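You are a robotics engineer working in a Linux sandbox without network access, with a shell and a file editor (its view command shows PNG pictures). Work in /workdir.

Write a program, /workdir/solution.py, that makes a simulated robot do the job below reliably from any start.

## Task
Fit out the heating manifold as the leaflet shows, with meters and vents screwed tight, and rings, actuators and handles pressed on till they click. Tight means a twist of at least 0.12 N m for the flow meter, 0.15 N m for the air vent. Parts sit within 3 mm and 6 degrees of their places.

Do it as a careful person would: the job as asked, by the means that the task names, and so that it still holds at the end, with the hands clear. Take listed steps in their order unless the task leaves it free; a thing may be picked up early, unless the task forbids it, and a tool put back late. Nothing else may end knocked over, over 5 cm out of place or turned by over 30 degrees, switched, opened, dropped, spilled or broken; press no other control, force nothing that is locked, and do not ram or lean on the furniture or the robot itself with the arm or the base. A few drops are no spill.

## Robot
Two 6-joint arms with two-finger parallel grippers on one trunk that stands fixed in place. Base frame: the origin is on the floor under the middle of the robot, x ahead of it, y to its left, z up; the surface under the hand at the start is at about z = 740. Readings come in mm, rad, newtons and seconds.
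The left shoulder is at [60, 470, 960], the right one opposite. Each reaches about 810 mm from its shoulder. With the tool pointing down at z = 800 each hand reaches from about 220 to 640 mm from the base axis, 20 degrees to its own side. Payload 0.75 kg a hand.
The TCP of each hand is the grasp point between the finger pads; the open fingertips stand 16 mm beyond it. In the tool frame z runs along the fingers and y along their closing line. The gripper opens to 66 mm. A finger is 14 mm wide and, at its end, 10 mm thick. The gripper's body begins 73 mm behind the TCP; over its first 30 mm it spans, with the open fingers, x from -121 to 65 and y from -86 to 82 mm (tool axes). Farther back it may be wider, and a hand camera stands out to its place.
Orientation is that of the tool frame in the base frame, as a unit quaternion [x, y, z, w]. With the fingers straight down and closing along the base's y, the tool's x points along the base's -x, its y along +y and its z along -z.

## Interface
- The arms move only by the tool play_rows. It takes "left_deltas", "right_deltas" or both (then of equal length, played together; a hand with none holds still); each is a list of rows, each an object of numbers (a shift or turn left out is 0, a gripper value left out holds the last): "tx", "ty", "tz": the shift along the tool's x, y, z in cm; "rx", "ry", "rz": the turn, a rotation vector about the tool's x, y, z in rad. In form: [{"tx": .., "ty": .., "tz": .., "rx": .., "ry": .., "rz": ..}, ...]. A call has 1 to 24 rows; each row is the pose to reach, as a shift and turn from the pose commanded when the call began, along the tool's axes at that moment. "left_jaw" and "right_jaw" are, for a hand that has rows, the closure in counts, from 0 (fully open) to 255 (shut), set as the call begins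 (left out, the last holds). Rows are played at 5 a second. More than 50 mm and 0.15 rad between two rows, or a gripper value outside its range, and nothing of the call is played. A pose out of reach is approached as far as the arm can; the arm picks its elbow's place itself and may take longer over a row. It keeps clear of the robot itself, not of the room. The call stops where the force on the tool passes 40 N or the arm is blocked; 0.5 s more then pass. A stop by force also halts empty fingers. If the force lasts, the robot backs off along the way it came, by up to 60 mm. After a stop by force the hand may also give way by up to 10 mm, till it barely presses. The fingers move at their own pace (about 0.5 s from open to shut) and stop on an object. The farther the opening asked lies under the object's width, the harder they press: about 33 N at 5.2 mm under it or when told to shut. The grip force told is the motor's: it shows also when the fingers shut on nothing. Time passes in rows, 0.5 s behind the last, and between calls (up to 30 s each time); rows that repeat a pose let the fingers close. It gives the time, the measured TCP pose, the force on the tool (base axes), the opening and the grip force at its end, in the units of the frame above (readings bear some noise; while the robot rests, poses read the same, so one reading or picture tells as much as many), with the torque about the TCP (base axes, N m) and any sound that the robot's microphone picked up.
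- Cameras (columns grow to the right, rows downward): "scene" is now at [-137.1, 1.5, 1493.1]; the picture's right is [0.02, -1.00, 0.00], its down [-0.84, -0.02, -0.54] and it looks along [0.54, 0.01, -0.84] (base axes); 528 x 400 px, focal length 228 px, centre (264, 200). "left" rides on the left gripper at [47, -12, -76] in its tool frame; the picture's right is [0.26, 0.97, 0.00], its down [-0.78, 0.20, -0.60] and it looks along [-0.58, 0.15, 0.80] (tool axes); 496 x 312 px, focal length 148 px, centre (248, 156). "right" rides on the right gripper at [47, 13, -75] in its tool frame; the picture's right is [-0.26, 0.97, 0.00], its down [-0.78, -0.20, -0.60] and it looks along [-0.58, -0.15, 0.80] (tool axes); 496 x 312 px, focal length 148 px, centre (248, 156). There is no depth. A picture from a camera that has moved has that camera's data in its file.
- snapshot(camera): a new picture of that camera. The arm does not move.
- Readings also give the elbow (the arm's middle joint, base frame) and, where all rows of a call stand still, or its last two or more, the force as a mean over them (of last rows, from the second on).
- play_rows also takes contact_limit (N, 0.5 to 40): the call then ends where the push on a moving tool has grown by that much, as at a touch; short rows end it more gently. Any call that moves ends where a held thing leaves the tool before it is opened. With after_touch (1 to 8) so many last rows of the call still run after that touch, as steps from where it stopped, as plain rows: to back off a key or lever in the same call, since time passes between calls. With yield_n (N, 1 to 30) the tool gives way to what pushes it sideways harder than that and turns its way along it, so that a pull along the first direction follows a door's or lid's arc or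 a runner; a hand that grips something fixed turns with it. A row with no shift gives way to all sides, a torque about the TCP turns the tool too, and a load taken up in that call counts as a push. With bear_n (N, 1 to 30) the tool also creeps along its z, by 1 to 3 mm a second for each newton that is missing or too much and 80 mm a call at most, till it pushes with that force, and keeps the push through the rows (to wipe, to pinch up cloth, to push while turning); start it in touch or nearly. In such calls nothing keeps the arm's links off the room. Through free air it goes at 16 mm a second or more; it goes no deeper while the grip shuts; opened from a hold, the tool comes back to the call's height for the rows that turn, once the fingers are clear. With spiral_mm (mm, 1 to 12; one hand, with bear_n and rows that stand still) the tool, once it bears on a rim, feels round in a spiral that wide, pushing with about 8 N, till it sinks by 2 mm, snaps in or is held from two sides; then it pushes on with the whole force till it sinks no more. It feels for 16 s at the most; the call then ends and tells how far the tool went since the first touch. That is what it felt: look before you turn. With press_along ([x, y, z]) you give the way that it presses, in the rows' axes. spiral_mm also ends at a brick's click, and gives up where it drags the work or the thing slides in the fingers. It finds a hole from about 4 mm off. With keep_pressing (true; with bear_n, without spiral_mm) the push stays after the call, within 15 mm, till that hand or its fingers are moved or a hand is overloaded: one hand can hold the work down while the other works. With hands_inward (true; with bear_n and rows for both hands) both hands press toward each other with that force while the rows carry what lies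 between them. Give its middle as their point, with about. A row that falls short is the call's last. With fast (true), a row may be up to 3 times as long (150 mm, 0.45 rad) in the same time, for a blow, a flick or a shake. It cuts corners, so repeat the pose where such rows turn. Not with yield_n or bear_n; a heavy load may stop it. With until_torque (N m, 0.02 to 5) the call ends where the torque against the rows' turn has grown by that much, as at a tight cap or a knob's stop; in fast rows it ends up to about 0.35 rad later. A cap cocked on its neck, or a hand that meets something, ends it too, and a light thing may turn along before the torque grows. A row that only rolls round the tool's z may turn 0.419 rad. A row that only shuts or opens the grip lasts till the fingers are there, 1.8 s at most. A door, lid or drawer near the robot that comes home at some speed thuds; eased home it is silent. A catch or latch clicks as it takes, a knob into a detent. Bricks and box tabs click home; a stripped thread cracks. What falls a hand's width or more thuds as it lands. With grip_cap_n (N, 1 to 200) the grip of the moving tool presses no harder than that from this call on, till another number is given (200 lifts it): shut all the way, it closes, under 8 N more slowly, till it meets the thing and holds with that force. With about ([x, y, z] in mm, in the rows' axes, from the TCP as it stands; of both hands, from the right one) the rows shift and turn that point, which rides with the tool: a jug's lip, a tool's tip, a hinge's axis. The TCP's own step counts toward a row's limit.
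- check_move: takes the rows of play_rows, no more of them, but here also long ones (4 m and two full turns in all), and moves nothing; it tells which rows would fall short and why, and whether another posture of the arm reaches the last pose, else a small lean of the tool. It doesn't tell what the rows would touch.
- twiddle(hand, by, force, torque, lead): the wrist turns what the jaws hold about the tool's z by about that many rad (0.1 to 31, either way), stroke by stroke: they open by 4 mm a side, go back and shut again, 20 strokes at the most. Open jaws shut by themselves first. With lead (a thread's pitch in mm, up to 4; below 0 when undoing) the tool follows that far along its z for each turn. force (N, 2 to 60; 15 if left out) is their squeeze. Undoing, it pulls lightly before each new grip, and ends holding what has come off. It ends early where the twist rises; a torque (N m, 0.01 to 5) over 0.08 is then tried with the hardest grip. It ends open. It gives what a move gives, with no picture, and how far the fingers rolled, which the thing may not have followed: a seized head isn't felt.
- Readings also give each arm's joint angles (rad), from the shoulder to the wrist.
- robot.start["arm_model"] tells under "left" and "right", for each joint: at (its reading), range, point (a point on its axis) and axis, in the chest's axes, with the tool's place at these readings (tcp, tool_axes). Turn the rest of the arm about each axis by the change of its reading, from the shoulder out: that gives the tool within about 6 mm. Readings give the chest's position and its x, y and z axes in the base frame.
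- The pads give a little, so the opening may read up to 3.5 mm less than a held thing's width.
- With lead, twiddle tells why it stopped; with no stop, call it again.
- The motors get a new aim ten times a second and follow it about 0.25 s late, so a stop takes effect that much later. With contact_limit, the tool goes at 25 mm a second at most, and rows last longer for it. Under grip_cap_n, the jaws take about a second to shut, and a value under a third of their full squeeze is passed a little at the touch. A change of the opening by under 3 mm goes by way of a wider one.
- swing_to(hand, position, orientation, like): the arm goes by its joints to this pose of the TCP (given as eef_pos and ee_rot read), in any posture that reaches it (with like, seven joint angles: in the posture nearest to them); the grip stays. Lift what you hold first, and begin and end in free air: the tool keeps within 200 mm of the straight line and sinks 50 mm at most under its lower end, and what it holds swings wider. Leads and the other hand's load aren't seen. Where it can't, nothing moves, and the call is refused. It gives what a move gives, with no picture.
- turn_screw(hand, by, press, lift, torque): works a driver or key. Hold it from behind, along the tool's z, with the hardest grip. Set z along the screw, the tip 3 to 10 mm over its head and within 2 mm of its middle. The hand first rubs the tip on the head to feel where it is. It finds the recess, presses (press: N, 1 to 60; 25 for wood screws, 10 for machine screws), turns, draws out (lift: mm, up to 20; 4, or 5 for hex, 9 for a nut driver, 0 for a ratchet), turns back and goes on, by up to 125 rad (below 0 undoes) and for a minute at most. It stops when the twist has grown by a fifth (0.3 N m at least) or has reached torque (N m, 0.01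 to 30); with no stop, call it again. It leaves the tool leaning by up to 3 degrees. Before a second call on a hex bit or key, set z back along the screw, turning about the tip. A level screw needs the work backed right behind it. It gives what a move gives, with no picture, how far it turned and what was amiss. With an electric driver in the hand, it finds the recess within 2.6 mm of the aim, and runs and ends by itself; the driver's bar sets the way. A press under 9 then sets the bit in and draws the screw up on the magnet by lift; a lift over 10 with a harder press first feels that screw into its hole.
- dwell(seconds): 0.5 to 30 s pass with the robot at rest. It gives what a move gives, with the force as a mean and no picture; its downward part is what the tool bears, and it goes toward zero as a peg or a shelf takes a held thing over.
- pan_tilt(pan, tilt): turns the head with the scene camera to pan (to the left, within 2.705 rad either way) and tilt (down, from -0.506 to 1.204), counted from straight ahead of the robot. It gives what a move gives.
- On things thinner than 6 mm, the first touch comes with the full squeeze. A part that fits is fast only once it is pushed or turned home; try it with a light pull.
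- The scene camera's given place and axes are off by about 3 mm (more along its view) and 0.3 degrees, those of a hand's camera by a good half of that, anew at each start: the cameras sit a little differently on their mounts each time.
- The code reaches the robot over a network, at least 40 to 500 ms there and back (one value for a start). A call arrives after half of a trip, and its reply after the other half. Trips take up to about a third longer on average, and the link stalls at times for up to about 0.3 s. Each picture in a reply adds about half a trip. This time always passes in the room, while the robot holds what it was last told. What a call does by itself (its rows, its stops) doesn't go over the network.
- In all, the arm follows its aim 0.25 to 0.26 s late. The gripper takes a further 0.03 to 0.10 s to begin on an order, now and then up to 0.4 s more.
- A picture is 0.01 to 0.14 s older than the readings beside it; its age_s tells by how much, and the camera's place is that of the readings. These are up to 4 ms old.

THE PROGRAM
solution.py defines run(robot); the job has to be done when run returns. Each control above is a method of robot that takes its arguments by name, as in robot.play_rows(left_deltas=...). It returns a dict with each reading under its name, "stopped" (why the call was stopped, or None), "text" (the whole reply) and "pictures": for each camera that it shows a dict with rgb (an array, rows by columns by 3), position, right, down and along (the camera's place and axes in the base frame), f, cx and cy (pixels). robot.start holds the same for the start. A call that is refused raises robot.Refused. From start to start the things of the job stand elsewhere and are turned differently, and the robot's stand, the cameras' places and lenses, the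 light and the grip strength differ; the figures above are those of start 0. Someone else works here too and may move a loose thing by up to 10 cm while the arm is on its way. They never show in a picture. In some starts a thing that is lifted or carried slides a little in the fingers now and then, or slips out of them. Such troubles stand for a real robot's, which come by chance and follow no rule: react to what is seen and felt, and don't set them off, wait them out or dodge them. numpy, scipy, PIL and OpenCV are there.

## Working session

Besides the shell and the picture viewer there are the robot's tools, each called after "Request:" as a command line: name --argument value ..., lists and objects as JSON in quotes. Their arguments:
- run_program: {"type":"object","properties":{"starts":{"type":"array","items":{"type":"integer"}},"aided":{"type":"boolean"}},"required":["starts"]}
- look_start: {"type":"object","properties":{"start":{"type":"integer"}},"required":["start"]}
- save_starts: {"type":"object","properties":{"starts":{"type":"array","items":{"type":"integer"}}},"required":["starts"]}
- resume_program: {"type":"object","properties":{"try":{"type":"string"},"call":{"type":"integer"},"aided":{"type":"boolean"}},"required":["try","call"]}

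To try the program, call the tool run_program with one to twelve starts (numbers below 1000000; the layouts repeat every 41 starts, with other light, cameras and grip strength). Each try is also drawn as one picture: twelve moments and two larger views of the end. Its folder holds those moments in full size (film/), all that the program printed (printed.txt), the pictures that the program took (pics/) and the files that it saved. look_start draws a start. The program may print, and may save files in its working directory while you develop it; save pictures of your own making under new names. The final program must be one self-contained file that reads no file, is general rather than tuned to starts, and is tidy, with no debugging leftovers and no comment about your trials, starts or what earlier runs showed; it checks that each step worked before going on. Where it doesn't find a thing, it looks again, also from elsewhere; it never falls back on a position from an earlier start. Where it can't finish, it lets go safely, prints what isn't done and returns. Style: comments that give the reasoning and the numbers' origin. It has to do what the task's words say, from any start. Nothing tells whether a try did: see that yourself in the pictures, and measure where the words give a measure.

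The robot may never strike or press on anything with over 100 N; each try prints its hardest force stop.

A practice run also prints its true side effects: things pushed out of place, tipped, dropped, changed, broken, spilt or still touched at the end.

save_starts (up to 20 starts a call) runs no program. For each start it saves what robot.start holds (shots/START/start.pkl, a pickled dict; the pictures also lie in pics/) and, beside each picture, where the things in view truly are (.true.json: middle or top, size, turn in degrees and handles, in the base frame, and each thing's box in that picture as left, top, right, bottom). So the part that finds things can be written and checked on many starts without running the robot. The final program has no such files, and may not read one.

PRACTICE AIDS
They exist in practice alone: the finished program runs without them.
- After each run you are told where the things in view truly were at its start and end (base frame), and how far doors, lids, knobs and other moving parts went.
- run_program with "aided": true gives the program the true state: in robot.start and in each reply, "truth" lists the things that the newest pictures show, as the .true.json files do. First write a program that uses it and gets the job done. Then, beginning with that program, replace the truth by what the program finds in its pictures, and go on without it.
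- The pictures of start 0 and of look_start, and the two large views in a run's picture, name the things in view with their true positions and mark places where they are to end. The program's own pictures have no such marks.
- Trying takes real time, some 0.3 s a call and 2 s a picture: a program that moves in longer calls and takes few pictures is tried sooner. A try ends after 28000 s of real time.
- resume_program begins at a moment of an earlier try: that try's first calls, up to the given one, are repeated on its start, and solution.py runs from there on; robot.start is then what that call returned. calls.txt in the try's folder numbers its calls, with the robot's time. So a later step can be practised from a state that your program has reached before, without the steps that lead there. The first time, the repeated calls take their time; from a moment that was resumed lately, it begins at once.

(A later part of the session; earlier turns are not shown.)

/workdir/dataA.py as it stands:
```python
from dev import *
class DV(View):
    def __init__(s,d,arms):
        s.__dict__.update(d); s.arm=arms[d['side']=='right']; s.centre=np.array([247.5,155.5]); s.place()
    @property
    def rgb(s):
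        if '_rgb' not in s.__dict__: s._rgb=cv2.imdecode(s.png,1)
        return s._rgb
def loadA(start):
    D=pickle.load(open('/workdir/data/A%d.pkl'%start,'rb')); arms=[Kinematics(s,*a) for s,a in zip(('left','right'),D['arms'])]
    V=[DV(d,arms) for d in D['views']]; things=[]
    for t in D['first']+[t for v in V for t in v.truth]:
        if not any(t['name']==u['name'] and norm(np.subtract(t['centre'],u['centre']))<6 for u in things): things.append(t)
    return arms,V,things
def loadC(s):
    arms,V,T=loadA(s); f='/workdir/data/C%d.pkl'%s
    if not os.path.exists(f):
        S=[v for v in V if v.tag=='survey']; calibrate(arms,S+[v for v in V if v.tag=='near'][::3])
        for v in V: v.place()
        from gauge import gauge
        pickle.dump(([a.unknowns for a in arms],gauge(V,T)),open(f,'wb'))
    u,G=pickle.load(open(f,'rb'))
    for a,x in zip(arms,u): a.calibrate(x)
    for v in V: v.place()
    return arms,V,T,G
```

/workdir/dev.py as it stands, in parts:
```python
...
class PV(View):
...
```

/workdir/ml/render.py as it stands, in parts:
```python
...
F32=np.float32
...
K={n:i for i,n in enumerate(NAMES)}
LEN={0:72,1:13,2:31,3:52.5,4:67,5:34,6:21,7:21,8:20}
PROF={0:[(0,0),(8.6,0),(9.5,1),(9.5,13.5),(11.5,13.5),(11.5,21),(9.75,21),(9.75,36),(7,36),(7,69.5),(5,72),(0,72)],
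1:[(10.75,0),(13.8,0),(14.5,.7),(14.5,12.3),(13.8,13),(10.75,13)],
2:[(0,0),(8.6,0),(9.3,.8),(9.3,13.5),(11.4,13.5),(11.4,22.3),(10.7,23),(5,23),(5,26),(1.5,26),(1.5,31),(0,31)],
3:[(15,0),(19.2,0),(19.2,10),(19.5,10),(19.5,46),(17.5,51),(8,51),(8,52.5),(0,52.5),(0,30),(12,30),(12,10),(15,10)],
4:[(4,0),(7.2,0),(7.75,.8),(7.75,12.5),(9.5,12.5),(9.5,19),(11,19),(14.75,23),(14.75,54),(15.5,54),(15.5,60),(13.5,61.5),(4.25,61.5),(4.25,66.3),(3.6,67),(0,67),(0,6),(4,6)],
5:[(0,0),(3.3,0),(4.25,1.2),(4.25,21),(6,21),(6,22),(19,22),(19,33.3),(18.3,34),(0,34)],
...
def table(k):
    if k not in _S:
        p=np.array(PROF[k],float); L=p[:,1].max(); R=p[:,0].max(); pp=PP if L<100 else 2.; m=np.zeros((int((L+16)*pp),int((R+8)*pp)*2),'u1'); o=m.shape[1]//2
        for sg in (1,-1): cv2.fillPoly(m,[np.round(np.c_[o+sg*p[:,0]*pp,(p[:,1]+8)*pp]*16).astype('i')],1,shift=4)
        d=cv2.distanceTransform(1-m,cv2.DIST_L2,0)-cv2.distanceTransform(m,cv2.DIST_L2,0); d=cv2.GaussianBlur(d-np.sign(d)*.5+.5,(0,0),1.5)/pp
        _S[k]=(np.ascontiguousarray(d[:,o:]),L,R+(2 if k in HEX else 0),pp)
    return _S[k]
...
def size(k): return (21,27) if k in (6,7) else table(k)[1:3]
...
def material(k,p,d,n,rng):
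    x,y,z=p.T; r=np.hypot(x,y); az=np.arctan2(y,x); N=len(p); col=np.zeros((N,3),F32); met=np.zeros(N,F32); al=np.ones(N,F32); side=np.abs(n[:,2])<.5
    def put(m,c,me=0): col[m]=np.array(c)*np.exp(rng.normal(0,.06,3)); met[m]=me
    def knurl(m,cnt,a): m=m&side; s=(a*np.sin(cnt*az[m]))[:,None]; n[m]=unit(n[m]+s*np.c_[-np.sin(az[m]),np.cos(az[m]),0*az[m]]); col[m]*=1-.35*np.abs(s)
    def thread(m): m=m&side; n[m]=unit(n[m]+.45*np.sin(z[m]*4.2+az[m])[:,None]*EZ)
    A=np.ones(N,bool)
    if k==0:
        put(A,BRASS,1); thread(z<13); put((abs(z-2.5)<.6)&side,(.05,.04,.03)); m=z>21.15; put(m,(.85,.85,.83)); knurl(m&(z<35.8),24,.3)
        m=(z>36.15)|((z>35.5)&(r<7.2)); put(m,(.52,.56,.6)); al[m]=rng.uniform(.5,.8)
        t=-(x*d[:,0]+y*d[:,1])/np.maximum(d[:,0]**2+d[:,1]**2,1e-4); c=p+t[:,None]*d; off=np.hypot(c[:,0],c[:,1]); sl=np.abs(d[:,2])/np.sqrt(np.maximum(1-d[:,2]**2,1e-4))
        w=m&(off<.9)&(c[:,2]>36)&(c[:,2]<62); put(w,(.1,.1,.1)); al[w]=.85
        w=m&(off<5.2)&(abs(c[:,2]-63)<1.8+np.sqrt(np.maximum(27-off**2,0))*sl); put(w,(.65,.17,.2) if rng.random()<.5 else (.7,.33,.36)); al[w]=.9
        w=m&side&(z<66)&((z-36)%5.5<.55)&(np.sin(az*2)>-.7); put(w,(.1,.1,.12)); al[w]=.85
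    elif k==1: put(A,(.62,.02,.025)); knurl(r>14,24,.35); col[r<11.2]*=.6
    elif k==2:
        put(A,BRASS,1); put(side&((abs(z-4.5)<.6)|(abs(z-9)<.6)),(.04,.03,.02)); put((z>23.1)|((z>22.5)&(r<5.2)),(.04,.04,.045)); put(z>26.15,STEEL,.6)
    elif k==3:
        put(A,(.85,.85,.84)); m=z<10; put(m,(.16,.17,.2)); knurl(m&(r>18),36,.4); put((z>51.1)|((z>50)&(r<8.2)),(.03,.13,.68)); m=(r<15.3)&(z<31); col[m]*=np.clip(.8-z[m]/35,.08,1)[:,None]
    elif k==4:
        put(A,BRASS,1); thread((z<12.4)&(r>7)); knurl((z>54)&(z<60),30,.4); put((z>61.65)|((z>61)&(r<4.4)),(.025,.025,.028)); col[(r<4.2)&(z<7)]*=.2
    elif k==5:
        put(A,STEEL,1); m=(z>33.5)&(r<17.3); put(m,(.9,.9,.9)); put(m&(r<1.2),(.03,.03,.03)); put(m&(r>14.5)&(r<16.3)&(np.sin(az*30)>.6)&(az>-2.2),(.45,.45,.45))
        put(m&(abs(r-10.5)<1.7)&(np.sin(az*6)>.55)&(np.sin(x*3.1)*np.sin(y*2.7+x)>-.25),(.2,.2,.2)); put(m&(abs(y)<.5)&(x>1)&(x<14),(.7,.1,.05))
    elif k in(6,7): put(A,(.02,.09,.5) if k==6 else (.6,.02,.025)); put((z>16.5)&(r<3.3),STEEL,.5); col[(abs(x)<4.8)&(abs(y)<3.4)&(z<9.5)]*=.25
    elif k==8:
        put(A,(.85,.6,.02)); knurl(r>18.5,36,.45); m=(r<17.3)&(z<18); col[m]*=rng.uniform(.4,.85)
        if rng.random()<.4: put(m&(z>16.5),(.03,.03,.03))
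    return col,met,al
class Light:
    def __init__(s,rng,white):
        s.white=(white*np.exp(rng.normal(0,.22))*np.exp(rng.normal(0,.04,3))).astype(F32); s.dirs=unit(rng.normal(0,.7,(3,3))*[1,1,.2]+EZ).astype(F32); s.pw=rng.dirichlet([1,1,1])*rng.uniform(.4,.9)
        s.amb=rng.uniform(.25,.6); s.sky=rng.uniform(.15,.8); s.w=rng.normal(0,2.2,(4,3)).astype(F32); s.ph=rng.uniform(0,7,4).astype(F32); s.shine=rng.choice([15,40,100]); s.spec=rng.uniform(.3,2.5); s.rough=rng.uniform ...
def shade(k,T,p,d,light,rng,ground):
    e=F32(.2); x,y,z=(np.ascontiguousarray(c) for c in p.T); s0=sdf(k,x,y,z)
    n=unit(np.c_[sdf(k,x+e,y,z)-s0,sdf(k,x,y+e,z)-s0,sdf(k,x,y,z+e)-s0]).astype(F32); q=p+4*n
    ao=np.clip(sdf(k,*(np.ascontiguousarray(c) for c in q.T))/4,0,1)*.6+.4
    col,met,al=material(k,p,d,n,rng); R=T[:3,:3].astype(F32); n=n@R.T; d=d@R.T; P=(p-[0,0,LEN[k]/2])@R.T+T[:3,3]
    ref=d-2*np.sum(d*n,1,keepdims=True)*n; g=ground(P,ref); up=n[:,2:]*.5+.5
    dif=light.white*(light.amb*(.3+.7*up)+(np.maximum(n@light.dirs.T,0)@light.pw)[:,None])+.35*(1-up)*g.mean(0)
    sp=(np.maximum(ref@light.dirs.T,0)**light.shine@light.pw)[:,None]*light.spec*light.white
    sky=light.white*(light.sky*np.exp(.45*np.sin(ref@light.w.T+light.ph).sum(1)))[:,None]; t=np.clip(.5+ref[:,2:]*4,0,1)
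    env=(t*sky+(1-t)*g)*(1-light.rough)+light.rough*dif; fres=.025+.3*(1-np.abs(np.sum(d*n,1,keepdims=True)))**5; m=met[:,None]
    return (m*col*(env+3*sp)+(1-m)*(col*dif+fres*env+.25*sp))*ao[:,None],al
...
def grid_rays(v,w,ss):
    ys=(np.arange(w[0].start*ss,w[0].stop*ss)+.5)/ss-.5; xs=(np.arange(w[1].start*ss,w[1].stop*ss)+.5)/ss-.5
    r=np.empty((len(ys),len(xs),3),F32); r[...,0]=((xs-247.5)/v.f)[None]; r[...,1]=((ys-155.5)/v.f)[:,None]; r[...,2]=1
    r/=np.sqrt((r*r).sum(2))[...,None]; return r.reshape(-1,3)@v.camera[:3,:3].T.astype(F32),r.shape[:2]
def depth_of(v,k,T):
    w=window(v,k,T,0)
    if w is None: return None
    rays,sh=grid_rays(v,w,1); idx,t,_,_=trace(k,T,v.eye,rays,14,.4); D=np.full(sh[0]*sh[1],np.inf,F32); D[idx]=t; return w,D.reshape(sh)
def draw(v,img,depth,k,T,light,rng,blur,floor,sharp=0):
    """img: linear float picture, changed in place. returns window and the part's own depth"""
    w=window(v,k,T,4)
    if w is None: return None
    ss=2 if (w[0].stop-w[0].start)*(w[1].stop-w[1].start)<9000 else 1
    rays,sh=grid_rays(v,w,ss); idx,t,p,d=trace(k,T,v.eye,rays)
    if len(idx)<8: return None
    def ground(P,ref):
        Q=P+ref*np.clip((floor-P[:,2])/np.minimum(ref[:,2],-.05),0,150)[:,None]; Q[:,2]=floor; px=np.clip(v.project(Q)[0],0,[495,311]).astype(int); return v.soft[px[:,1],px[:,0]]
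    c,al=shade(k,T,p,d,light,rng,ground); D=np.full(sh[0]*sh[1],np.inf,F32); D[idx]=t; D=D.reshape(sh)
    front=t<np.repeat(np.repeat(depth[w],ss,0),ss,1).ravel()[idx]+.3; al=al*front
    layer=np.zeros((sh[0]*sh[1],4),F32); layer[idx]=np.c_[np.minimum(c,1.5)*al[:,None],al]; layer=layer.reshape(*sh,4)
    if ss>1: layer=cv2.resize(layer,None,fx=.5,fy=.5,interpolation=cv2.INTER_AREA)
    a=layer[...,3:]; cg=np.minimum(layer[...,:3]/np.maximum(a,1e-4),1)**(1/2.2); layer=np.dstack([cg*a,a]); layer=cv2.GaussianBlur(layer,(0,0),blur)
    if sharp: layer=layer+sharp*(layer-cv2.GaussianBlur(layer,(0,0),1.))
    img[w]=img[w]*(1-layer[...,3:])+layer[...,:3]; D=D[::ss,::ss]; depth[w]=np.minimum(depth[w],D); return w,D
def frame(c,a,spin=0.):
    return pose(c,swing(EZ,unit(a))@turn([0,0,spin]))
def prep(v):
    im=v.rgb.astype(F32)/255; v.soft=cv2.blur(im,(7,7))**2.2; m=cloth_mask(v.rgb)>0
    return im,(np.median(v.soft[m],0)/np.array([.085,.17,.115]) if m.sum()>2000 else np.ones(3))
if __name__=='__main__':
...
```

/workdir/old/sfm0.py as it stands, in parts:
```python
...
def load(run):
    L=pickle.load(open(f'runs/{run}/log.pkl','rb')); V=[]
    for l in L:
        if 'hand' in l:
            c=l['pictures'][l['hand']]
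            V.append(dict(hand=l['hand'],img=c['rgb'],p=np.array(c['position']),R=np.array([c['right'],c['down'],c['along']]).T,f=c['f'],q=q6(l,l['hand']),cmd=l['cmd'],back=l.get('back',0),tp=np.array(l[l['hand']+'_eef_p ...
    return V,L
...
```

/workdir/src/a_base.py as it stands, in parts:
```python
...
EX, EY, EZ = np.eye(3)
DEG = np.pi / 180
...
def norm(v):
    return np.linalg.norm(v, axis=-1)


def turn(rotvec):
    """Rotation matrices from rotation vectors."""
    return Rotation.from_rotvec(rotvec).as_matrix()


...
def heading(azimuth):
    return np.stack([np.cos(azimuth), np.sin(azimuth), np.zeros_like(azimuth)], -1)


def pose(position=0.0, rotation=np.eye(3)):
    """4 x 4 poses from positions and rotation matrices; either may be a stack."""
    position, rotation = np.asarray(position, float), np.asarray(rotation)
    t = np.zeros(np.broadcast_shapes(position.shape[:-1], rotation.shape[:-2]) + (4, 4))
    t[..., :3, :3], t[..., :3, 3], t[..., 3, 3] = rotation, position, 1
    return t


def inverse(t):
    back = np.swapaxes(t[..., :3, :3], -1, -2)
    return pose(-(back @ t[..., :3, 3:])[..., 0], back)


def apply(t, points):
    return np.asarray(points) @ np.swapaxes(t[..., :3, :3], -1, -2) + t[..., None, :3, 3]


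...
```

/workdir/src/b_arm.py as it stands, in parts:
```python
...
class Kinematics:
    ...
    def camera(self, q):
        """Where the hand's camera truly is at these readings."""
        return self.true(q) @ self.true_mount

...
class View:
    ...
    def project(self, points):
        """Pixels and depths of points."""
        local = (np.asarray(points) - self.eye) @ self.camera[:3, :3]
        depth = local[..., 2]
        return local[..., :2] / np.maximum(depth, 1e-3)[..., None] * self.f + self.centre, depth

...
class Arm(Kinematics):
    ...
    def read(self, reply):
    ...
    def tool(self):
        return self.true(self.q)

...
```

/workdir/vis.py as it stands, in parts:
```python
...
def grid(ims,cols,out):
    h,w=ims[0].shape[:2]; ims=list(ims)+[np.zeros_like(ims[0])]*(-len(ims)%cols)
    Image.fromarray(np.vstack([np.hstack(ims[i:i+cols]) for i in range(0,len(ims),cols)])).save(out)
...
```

View /workdir/v/a.png

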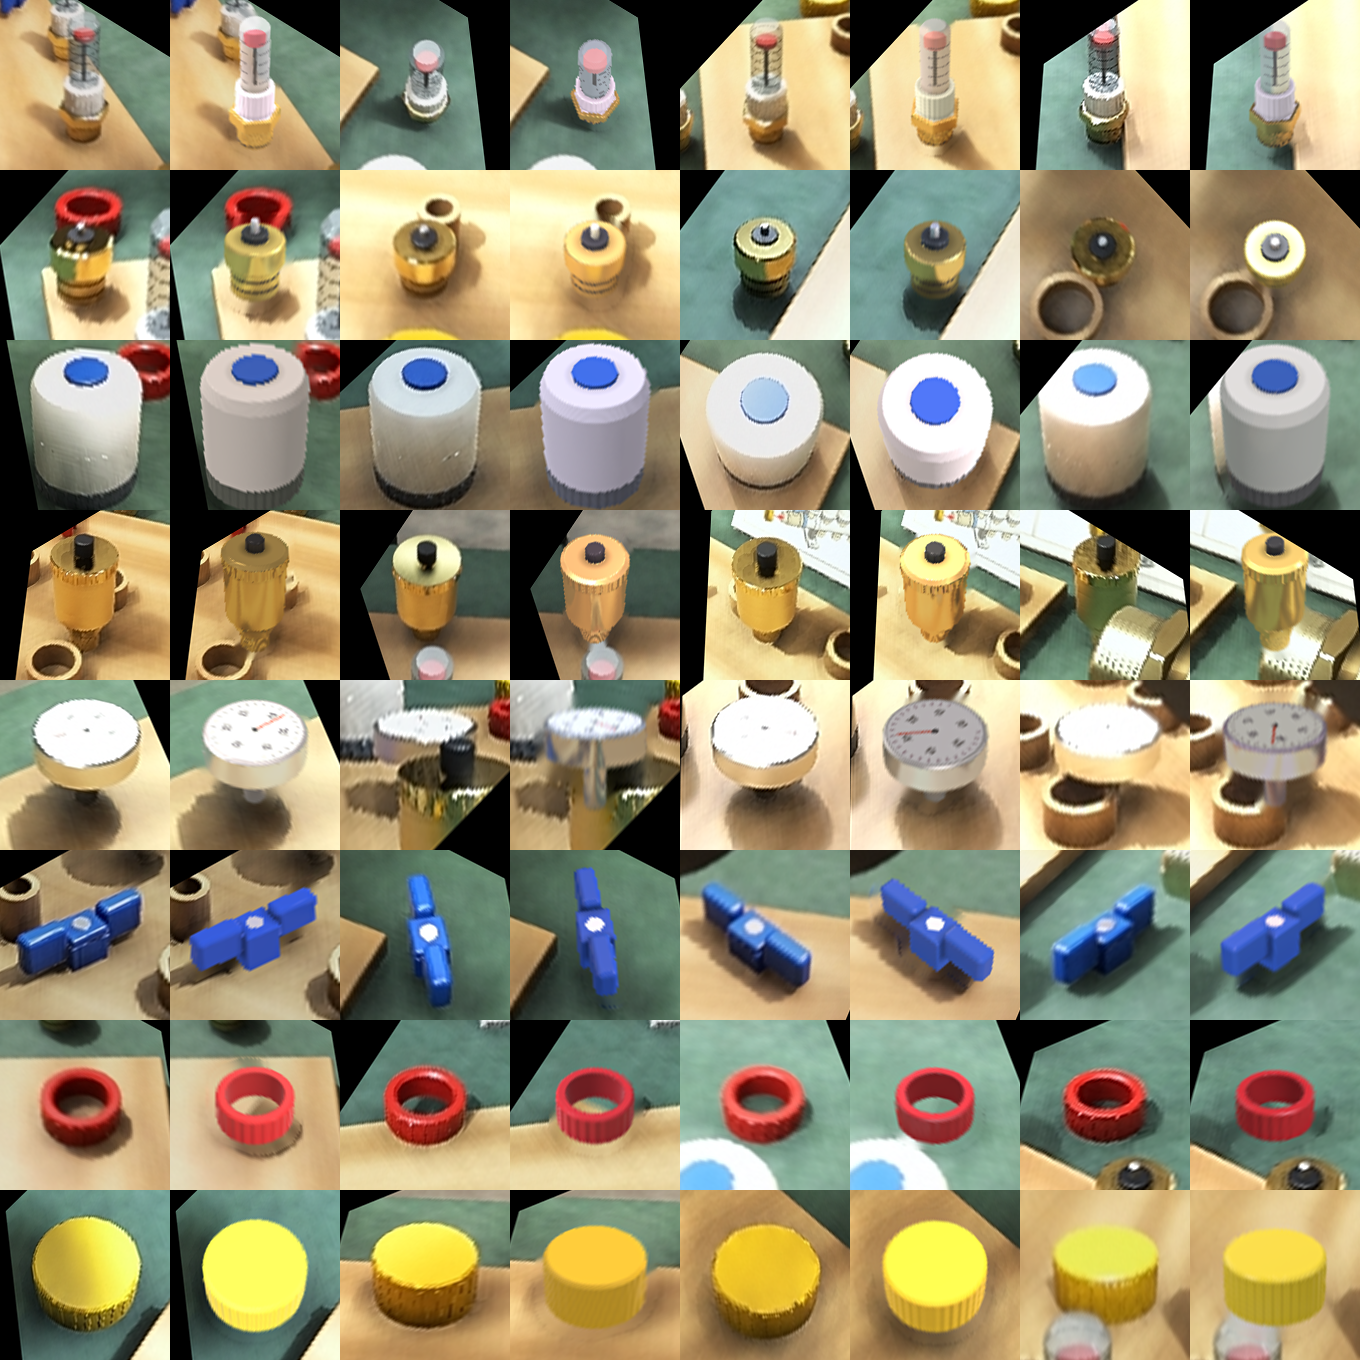

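```bash
cd /workdir; python - <<'E'
s=open('ml/render.py').read()
s=s.replace("d-np.sign(d)*.5+.5,(0,0),1.5)/pp","d-np.sign(d)*.5,(0,0),1.5)/pp-.15")
s=s.replace("1:[(10.75,0),(13.8,0),(14.5,.7),(14.5,12.3),(13.8,13),(10.75,13)]","1:[(10.3,0),(13.5,0),(14.5,1),(14.5,12),(13.5,13),(10.3,13)]")
s=s.replace("(19.5,46),(17.5,51),(8,51)","(19.5,46),(19,48.5),(17,50),(8,51)")
s=s.replace("(14.75,54),(15.5,54),(15.5,60),(13.5,61.5),(4.25,61.5)","(14.75,52.5),(15.5,52.5),(15.5,58),(14.5,59),(4.25,60)").replace("knurl((z>54)&(z<60),30,.4); put((z>61.65)|((z>61)&(r<4.4))","knurl((z>52.5)&(z<58),30,.4); put((z>60.3)|((z>59)&(r<4.6))")
s=s.replace("np.exp(rng.normal(0,.06,3))","np.exp(rng.normal(0,.03,3)+rng.normal(0,.08))").replace("np.exp(rng.normal(0,.04,3))","np.exp(rng.normal(0,.025,3))")
s=s.replace("s.amb=rng.uniform(.25,.6)","s.amb=rng.uniform(.08,.5); s.low=rng.uniform(.25,.9)").replace("*rng.uniform(.4,.9)","*rng.uniform(.5,1.1)").replace("rng.uniform(.3,2.5); s.rough=rng.uniform(.05,.45)","rng.uniform(.5,5); s.rough=rng.uniform(.02,.3)").replace("s.sky=rng.uniform(.15,.8)","s.sky=rng.uniform(.08,.6)")
s=s.replace("def shade(k,T,p,d,light,rng,ground):","def shade(k,T,p,d,light,rng,ground,floor):").replace("shade(k,T,p,d,light,rng,ground);","shade(k,T,p,d,light,rng,ground,floor);")
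s=s.replace("up=n[:,2:]*.5+.5\n","up=n[:,2:]*.5+.5\n    ao=ao*(1-(1-light.low)*np.exp(-np.maximum(P[:,2]-floor,0)/22)*np.clip(1.15-n[:,2],0,1))\n")
s=s.replace("np.array([.085,.17,.115])","np.array([.083,.162,.121])").replace("(.02,.09,.5) if k==6","(.015,.09,.43) if k==6").replace("(.62,.02,.025)","(.55,.015,.018)").replace("(.6,.02,.025)","(.55,.015,.018)").replace("fres=.025+","fres=.012+").replace("(.85,.6,.02)","(.8,.56,.015)")
open('ml/render.py','w').write(s)
E
cat > src/e_net.py <<'E'
from b_arm import *  # DEV


class Chart:
    """A picture redrawn in stereographic projection about one ray.

    This projection keeps shapes, so a part looks alike anywhere in the wide picture, and the
    scale is set so that things at the expected distance get one pixel a millimetre.
    """

    def __init__(self, view, axes, distance, size):
        self.view, self.axes, self.distance = view, axes, distance
        self.middle = (np.array(size) - 1) / 2
        across, down = (np.arange(n, dtype=np.float32) for n in size)
        self.pixels = np.dstack(np.meshgrid(across, down))

    def rays(self, pixels):
        """Rays in the chart's axes, and the distance at which a millimetre takes a pixel there."""
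        p = (pixels - self.middle.astype(np.float32)) / np.float32(2 * self.distance)
        stretch = 1 + p[..., :1] ** 2 + p[..., 1:] ** 2
        return np.concatenate([2 * p, 2 - stretch], -1) / stretch, self.distance * stretch[..., 0]

    def image(self):
        rays = self.rays(self.pixels)[0] @ (self.axes.T @ self.view.camera[:3, :3]).astype(np.float32)
        source = rays[..., :2] / np.maximum(rays[..., 2:], 0.05) * np.float32(self.view.f) + self.view.centre.astype(np.float32)
        return cv2.remap(self.view.rgb, source, None, cv2.INTER_LINEAR)
E
cat > ml/gen.py <<'E'
"""makes training pictures: real views with drawn parts added, and 3D labels"""
from render import *
import glob
SLEEVES=[('sl',x,y) for x in(36,-32) for y in(134,76.5,19)]+[('sm',104,-76),('sm',104,-139.5),('ss',36,-55),('ss',36,-129)]
def man_things(F,skip=()):
    """F: manifold frame (u,v,h). returns solids [(key,T,label)]"""
    out=[]
    for j,(vv,h) in enumerate(((-48,60),(48,80))):
        for key,u,name in [('vp' if j==0 else 'mp',u,'port') for u in(-50,0,50)]+[('ap',100,'port'),('we',-100,'well'),('st',-153,'stem')]:
            L=size(key)[0]; out.append((key,F@pose([u,vv,h+L/2]),None if (j,u) in skip else (K[name],apply(F,[[u,vv,h+L]])[0],(j,u))))
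        out.append(('bar',F@frame([-32,vv,h],EX),None))
        if (j,-194) not in skip: out.append((None,None,(K['inlet'],apply(F,[[-194,vv,h]])[0],(j,-194))))
        out.append((None,None,(K['plug'],apply(F,[[127,vv,h]])[0],None)))
    return out
def seats(j_u=None):
    S=[(0,(1,u),[u,48,136]) for u in(-50,0,50)]+[(1,(1,u),[u,48,128]) for u in(-50,0,50)]+[(2,(0,u),[u,-48,96]) for u in(-50,0,50)]+[(3,(0,u),[u,-48,112]) for u in(-50,0,50)]
    for k,u,h in((4,100,114),(5,-100,98),(6,-153,101),(8,-187,60)): S+=[(k+(j if k==6 else 0),(j,-194 if k==8 else u),[u,96*j-48,h+20*j]) for j in(0,1)]
    return S
def masks():
    f='/workdir/ml/masks.pkl'
    if os.path.exists(f): return pickle.load(open(f,'rb'))
    A={}
    for s in range(100,118):
        for v in loadC(s)[1]:
            if v.tag=='near':
                o=min((8,13.5,19,22,29.5,37.5,45,55,66),key=lambda o:abs(o-v.opening)); a=A.setdefault((v.side,o),[0,0]); a[0]=a[0]+(v.rgb.max(2)<75).astype('f'); a[1]+=1
    M={k:cv2.morphologyEx((a[0]/a[1]>.6).astype('u1'),cv2.MORPH_OPEN,np.ones((3,3)))>0 for k,a in A.items()}; pickle.dump(M,open(f,'wb')); return M
MASKS=masks()
def finger_depth(v):
    m=MASKS[min((k for k in MASKS if k[0]==v.side),key=lambda k:abs(k[1]-v.opening))]; D=np.full((312,496),np.inf,F32); C=inverse(v.tool)@v.camera
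    r=(grid_rays(v,(slice(0,312),slice(0,496)),1)[0].reshape(312,496,3)[m])@v.tool[:3,:3].astype(F32); d=np.full(len(r),95,F32); o=C[:3,3].astype(F32)
    for t in np.arange(110,10,-2.5):
        x,y,z=(o+F32(t)*r).T; d[(z<17)&(np.abs(x)<8+.36*(16-z))&(np.abs(y)>v.opening/2)&(np.abs(y)<v.opening/2+32)]=t
    D[m]=d; return D
def box_depth(v,T,half,rays):
    o=((v.eye-T[:3,3])@T[:3,:3]).astype(F32); d=rays@T[:3,:3].astype(F32); h=np.array(half,F32)
    with np.errstate(all='ignore'): a,b=(-h-o)/d,(h-o)/d
    t0=np.minimum(a,b).max(1); return np.where((np.maximum(a,b).min(1)>t0)&(t0>0),t0,np.inf).reshape(312,496)
def lab(k,c,T=None,known=True,site=None,w=1.,arrow=None):
    a=np.full(3,np.nan); l=np.full(3,np.nan)
    if T is not None and known:
        if k==1: l=T[:3,2]
        else: a=T[:3,2]
        if k in(6,7): l=T[:3,0]
    if arrow is not None: a=arrow
    return dict(k=k,c=np.array(c,float),a=a,l=l,site=site,w=w,own=None)
def part_pose(t,G,fix=None):
    k=K[t['name']]; c=apply(G,[t['centre']])[0]
    if t['tilt']<=1 or t['tilt']>=179:
        for z in(740,754):
            if abs(c[2]-LEN[k]/2-z)<.9: c[2]=z+LEN[k]/2
        return pose(c,G[:3,:3]@turn([0,0,t['yaw']*DEG])@turn([np.pi*(t['tilt']>90),0,0])),True
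    if fix is not None: return pose(c,fix),True
    return pose(c,G[:3,:3]@turn([0,0,t['yaw']*DEG])@turn([t['tilt']*DEG,0,0])),False
def static_scene(T,G,fixes={}):
    get=lambda n:[t for t in T if t['name']==n]; B=G@pose(np.array(get('manifold kit board')[0]['centre'])*[1,1,0]+[-.5,0,0])
    F=B@pose([0,-437,740],turn([0,0,-np.pi/2])); solids=[]; extra=[]
    for t in T:
        if t['name'] in K:
            P,known=part_pose(t,G,fixes.get(tuple(t['centre']))); solids.append((K[t['name']],P,lab(K[t['name']],P[:3,3],P,known)))
        elif 'pack' in t['name']: solids.append((None,None,lab(K['pack'],apply(G,[t['centre']])[0])))
        elif t['name']=='manifold leaflet':
            a=t['yaw']*DEG; e,b=heading(np.array(a)),heading(np.array(a+np.pi/2))
            for sg in(-1,1): solids.append((None,None,lab(K['corner'],apply(G,[np.array(t['centre'])*[1,1,0]+e*210*sg-b*96.5+740*EZ])[0],arrow=G[:3,:3]@e*-sg,w=.3)))
    for key,x,y in SLEEVES:
        L=size(key)[0]; solids.append((key,B@pose([x,y,754+L/2]),lab(K['sleeve'],apply(B,[[x,y,754+L]])[0])))
    for key,P,l in man_things(F): solids.append((key,P,l and lab(l[0],l[1],site=l[2])))
    return B,F,solids
def own_of_point(v,c,r):
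    px,d=v.project(c); rr=r*v.f/max(d,1)
    if d<5 or not(-rr<px[0]<495+rr and -rr<px[1]<311+rr): return None
    lo=np.maximum(px-rr,0).astype(int); hi=np.minimum(px+rr+1,[496,312]).astype(int); w=(slice(lo[1],hi[1]),slice(lo[0],hi[0]))
    return w,np.full((hi[1]-lo[1],hi[0]-lo[0]),norm(c-v.eye)-(12 if r<20 else 35),F32)
def scene_depth(v,B,solids):
    rays=grid_rays(v,(slice(0,312),slice(0,496)),1)[0]; D=np.minimum(finger_depth(v),box_depth(v,B@pose([0,0,747]),(132.5,170,7),rays)); L=[]
    for key,P,l in solids:
        o=depth_of(v,key,P) if key is not None and norm(P[:3,3]-v.eye)<650 else None
        if o: D[o[0]]=np.minimum(D[o[0]],o[1])
        if l:
            l=dict(l); l['own']=o if l['k']<9 else own_of_point(v,l['c'],{K['pack']:22,K['plug']:17,K['inlet']:16}.get(l['k'],9))
            if l['own'] and l['k'] in(K['plug'],K['inlet']): l['own']=(l['own'][0],l['own'][1]-15)
            if l['own']: L.append(l)
    return D,L
def finish(v,D,L,occupied=()):
    rows=[]
    for l in L:
        if l['site'] in occupied and l['k']>8: continue
        w,o=l['own']; m=np.isfinite(o)
        if m.sum()<4: continue
        vis=(D[w][m]>o[m]-2.5).mean(); px,d=v.project(l['c']); edge=min(px[0],495-px[0],px[1],311-px[1])*d/v.f if d>1 else -99
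        vis*=np.clip(.55+edge/25,0,1); rows.append([l['k'],*l['c'],*l['a'],*l['l'],vis,l['w']])
    return np.array(rows,F32).reshape(-1,12)
REST={0:(95,),1:(90,),2:(81,),3:(90,180),4:(85,89),5:(56,56,90,180),6:(90,90,180),7:(90,90,180),8:(90,180,180)}
def random_pose(k,rng):
    u=rng.random(); t=0 if u<.2 else rng.choice(REST[k])+rng.normal(0,3) if u<.65 else rng.uniform(0,55) if u<.82 else np.arccos(rng.uniform(-1,1))/DEG
    sp=rng.uniform(0,7) if k not in(6,7) or u>.75 else rng.normal(0,.05)
    return turn([0,0,rng.uniform(0,7)])@turn([t*DEG,0,0])@turn([0,0,sp])
def low_point(k,R):
    if k in(6,7): p=np.array([[x,y,z] for x,yy,zs in((7.5,6.5,(-10.5,6.5)),(-7.5,6.5,(-10.5,6.5)),(26,4,(-3.5,10.5)),(-26,4,(-3.5,10.5))) for y in(yy,-yy) for z in zs]); return (p@R[2]).min()
    p=np.array(PROF[k]); return ((p[:,1]-LEN[k]/2)*R[2,2]-p[:,0]*np.sqrt(max(1-R[2,2]**2,0))).min()
def axis_pts(k,P): return P[:3,3]+np.linspace(-1,1,5)[:,None]*(P[:3,0]*21 if k in(6,7) else P[:3,2]*max(LEN[k]/2-9,0))
RAD={0:10,1:14,2:11,3:19,4:14,5:17,6:8,7:8,8:18,'sl':13,'sm':12,'ss':8}
GRIPS={0:((13.8,(48,68)),(19,(24,34))),1:((29,(5,8)),),2:((22,(15,22)),),3:((38,(20,47)),),4:((30,(32,57)),),5:((37.5,(26,30)),(8.5,(6,14))),6:((13,(7,13)),(52,(10,15))),7:((13,(7,13)),(52,(10,15))),8:((37.5,(8,14)),)}
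def shadow(v,img,D,k,P,floor,light,rng):
    s=np.zeros((156,248),F32)
    for d,pw in zip(light.dirs[:2],(1,.6)):
        m=np.zeros((156,248),'u1')
        for c in axis_pts(k,P):
            q=c-d*(c[2]-floor)/d[2]; px,z=v.project(q+RAD[k]*heading(np.linspace(0,6.3,10)))
            if (z>10).all(): cv2.fillConvexPoly(m,np.clip(px/2,-999,999).astype('i'),1)
        s+=m*F32(pw)
    return s
def compose(v,D,L,B,F,solids,rng,hand=True,mount=True,count=7):
    img,white=prep(v); D=D.copy(); L=list(L); light=Light(rng,white); g=v.rgb[...,1].astype(F32); new=[]; occ=set()
    sharpness=np.abs(cv2.Laplacian(g,-1)).mean()/max(np.abs(cv2.Laplacian(cv2.GaussianBlur(g,(0,0),1.5),-1)).mean(),1e-3); blur=float(np.clip(1.35-.16*sharpness,.3,1.1))*rng.uniform(.8,1.2); sharp=rng.uniform(0,.9)*(blur<.7)
    taken=[(axis_pts(key,P) if key in LEN else P[None,:3,3],RAD[key]) for key,P,l in solids if key in RAD]; Fi,Bi=inverse(F),inverse(B)
    for _ in range(count*5):
        if len(new)>=count: break
        r=v.rays(rng.uniform([20,10],[476,300]))
        if r[2]>-.45: continue
        c=v.eye+r*(755-v.eye[2])/r[2]; m=apply(Fi,c[None])[0]; b=apply(Bi,c[None])[0]
        if norm(c-v.eye)>380 or not(-190<b[0]<200 and -330<b[1]<290) or (m[0]>-215 and abs(m[1])<105) or (b[0]>150 and b[1]<0): continue
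        k=rng.choice(9,p=np.array([1.2,1,1.4,.9,1.2,1.4,.9,.9,1.3])/10.2); R=random_pose(k,rng); floor=754 if abs(b[0])<138 and abs(b[1])<175 else 740; c[2]=floor-low_point(k,R); P=pose(c,R); a=axis_pts(k,P)
        if any(norm(a[:,None]-p[None]).min()<RAD[k]+r for p,r in taken): continue
        taken.append((a,RAD[k])); new.append((k,P,floor))
    if new:
        s=sum(shadow(v,img,D,k,P,f,light,rng) for k,P,f in new); s=cv2.resize(cv2.GaussianBlur(np.minimum(s,1.4),(0,0),rng.uniform(.6,2.2)),(496,312)); img*=(1-rng.uniform(.1,.38)*s)[...,None]
    if mount and rng.random()<.75:
        stage=rng.integers(1,26); S=seats()
        for i,(k,site,c) in enumerate(S):
            if i<stage and rng.random()<.93 and not(k==2 and stage>i+3):
                if k==1 and site not in occ: continue
                R=turn([0,-np.pi/2,0]) if k==8 else turn([0,0,rng.uniform(0,7)*(k not in(6,7))]); up=rng.uniform(0,7)*(rng.random()<.25); R=turn(rng.normal(0,.01+.01*up,3))@R
                new.append((k,F@pose(c+up*R[:,2],R),740)); occ.add(site)
    if hand:
        opts=[(k,w,s) for k in GRIPS for w,s in GRIPS[k] if abs(w-v.opening)<3.1]
        if opts and rng.random()<.85:
            k,w,s=opts[rng.integers(len(opts))]; phi=rng.normal(0,.1) if rng.random()<.4 else rng.uniform(-1.4,1.4) if rng.random()<.8 else rng.uniform(-3.14,3.14)
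            if k==5 and w<10: phi=np.pi+rng.uniform(-1.4,1.4)
            R=turn([rng.normal(0,.02),0,0])@turn([0,phi+np.pi,0])@turn([0,0,rng.uniform(0,7) if k not in(6,7) else np.pi/2*(w>40)]); P=v.tool@pose(np.array([rng.normal(0,2.5),0,rng.uniform(-3,13)])-R[:,2]*(rng.uniform(*s)-LEN[k]/2),R); new.append((k,P,740))
    new.sort(key=lambda n:-norm(n[1][:3,3]-v.eye)+30*(n[0]==1)*0); before=img.copy()
    for k,P,floor in new:
        o=draw(v,img,D,k,P,light,rng,blur,floor,sharp)
        if o: l=lab(k,P[:3,3],P); l['own']=o; l['w']=1.001; L.append(l)
    img+=(np.abs(img-before).max(2,keepdims=True)>.01)*rng.standard_normal(img.shape,F32)*F32(rng.uniform(.002,.015))
    return np.clip(img*255+.5,0,255).astype('u1'),finish(v,D,L,occ)
def record(v,rgb,rows,B):
    return dict(jpg=cv2.imencode('.jpg',rgb,[cv2.IMWRITE_JPEG_QUALITY,96,cv2.IMWRITE_JPEG_SAMPLING_FACTOR,cv2.IMWRITE_JPEG_SAMPLING_FACTOR_444])[1],camera=v.camera,f=v.f,rows=rows,board=B[:3,3])
def make(s,reps=4):
    arms,V,T,G=loadC(s); rng=np.random.default_rng(s); f='/workdir/data/X%d.pkl'%s; fixes={}
    if os.path.exists(f): G,fixes=pickle.load(open(f,'rb'))
    B,F,solids=static_scene(T,G,fixes); out=[]
    for v in V:
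        D,L=scene_depth(v,B,solids); out.append(record(v,v.rgb,finish(v,D,L),B))
        for r in range(reps if v.tag=='near' else 2): out.append(record(v,*compose(v,D,L,B,F,solids,rng),B))
        del v._rgb,v.soft
    store('S%d'%s,out)
def store(name,out):
    os.makedirs('/workdir/ml/set',exist_ok=True); pos=0
    with open('/workdir/ml/set/%s.bin'%name,'wb') as f:
        for r in out: j=r.pop('jpg').tobytes(); f.write(j); r['at']=(name,pos,len(j)); pos+=len(j)
    pickle.dump(out,open('/workdir/ml/set/%s.pkl'%name,'wb'))
if __name__=='__main__':
    for s in sys.argv[1:]: t=time.time(); make(int(s)); print(s,time.time()-t,flush=True)
E
cd ml; export OMP_NUM_THREADS=1 OPENBLAS_NUM_THREADS=1; sed -i "s#'data/#'/workdir/data/#g" ../dataA.py; time python gen.py 100
```

```text
100 31.639077186584473
real	0m42.761s
user	0m42.522s
sys	0m0.224s
```

```bash
cd /workdir/ml; cat > show.py <<'E'
from render import *
from vis import grid
def load(r):
    n,p,l=r['at']
    with open('/workdir/ml/set/%s.bin'%n,'rb') as f: f.seek(p); return cv2.imdecode(np.frombuffer(f.read(l),'u1'),1)
if __name__=='__main__':
    R=pickle.load(open('set/%s.pkl'%sys.argv[1],'rb')); ims=[]
    for i in map(int,sys.argv[2:]):
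        r=R[i]; v=PV(dict(camera=r['camera'],f=r['f'])); im=cv2.resize(load(r),None,fx=1.6,fy=1.6,interpolation=cv2.INTER_CUBIC)
        for row in r['rows']:
            p=(v.project(row[1:4])[0]+.5)*1.6-.5; c=(0,255,0) if row[10]>.45 else (255,255,0) if row[10]>.12 else (255,0,255)
            if np.abs(p).max()<2000: cv2.circle(im,tuple(p.round().astype(int).tolist()),2,c,-1)
        ims.append(im)
    grid(ims,2,'/workdir/v/a.png')
E
export OMP_NUM_THREADS=1 OPENBLAS_NUM_THREADS=1; (nohup python gen.py 101 102 103 104 105 106 107 108 > g1.log 2>&1 &); (nohup python gen.py 109 110 111 112 113 114 115 116 117 > g2.log 2>&1 &) ; python show.py S100 62 111 167 332 392 448
```

```text
(no output)
```

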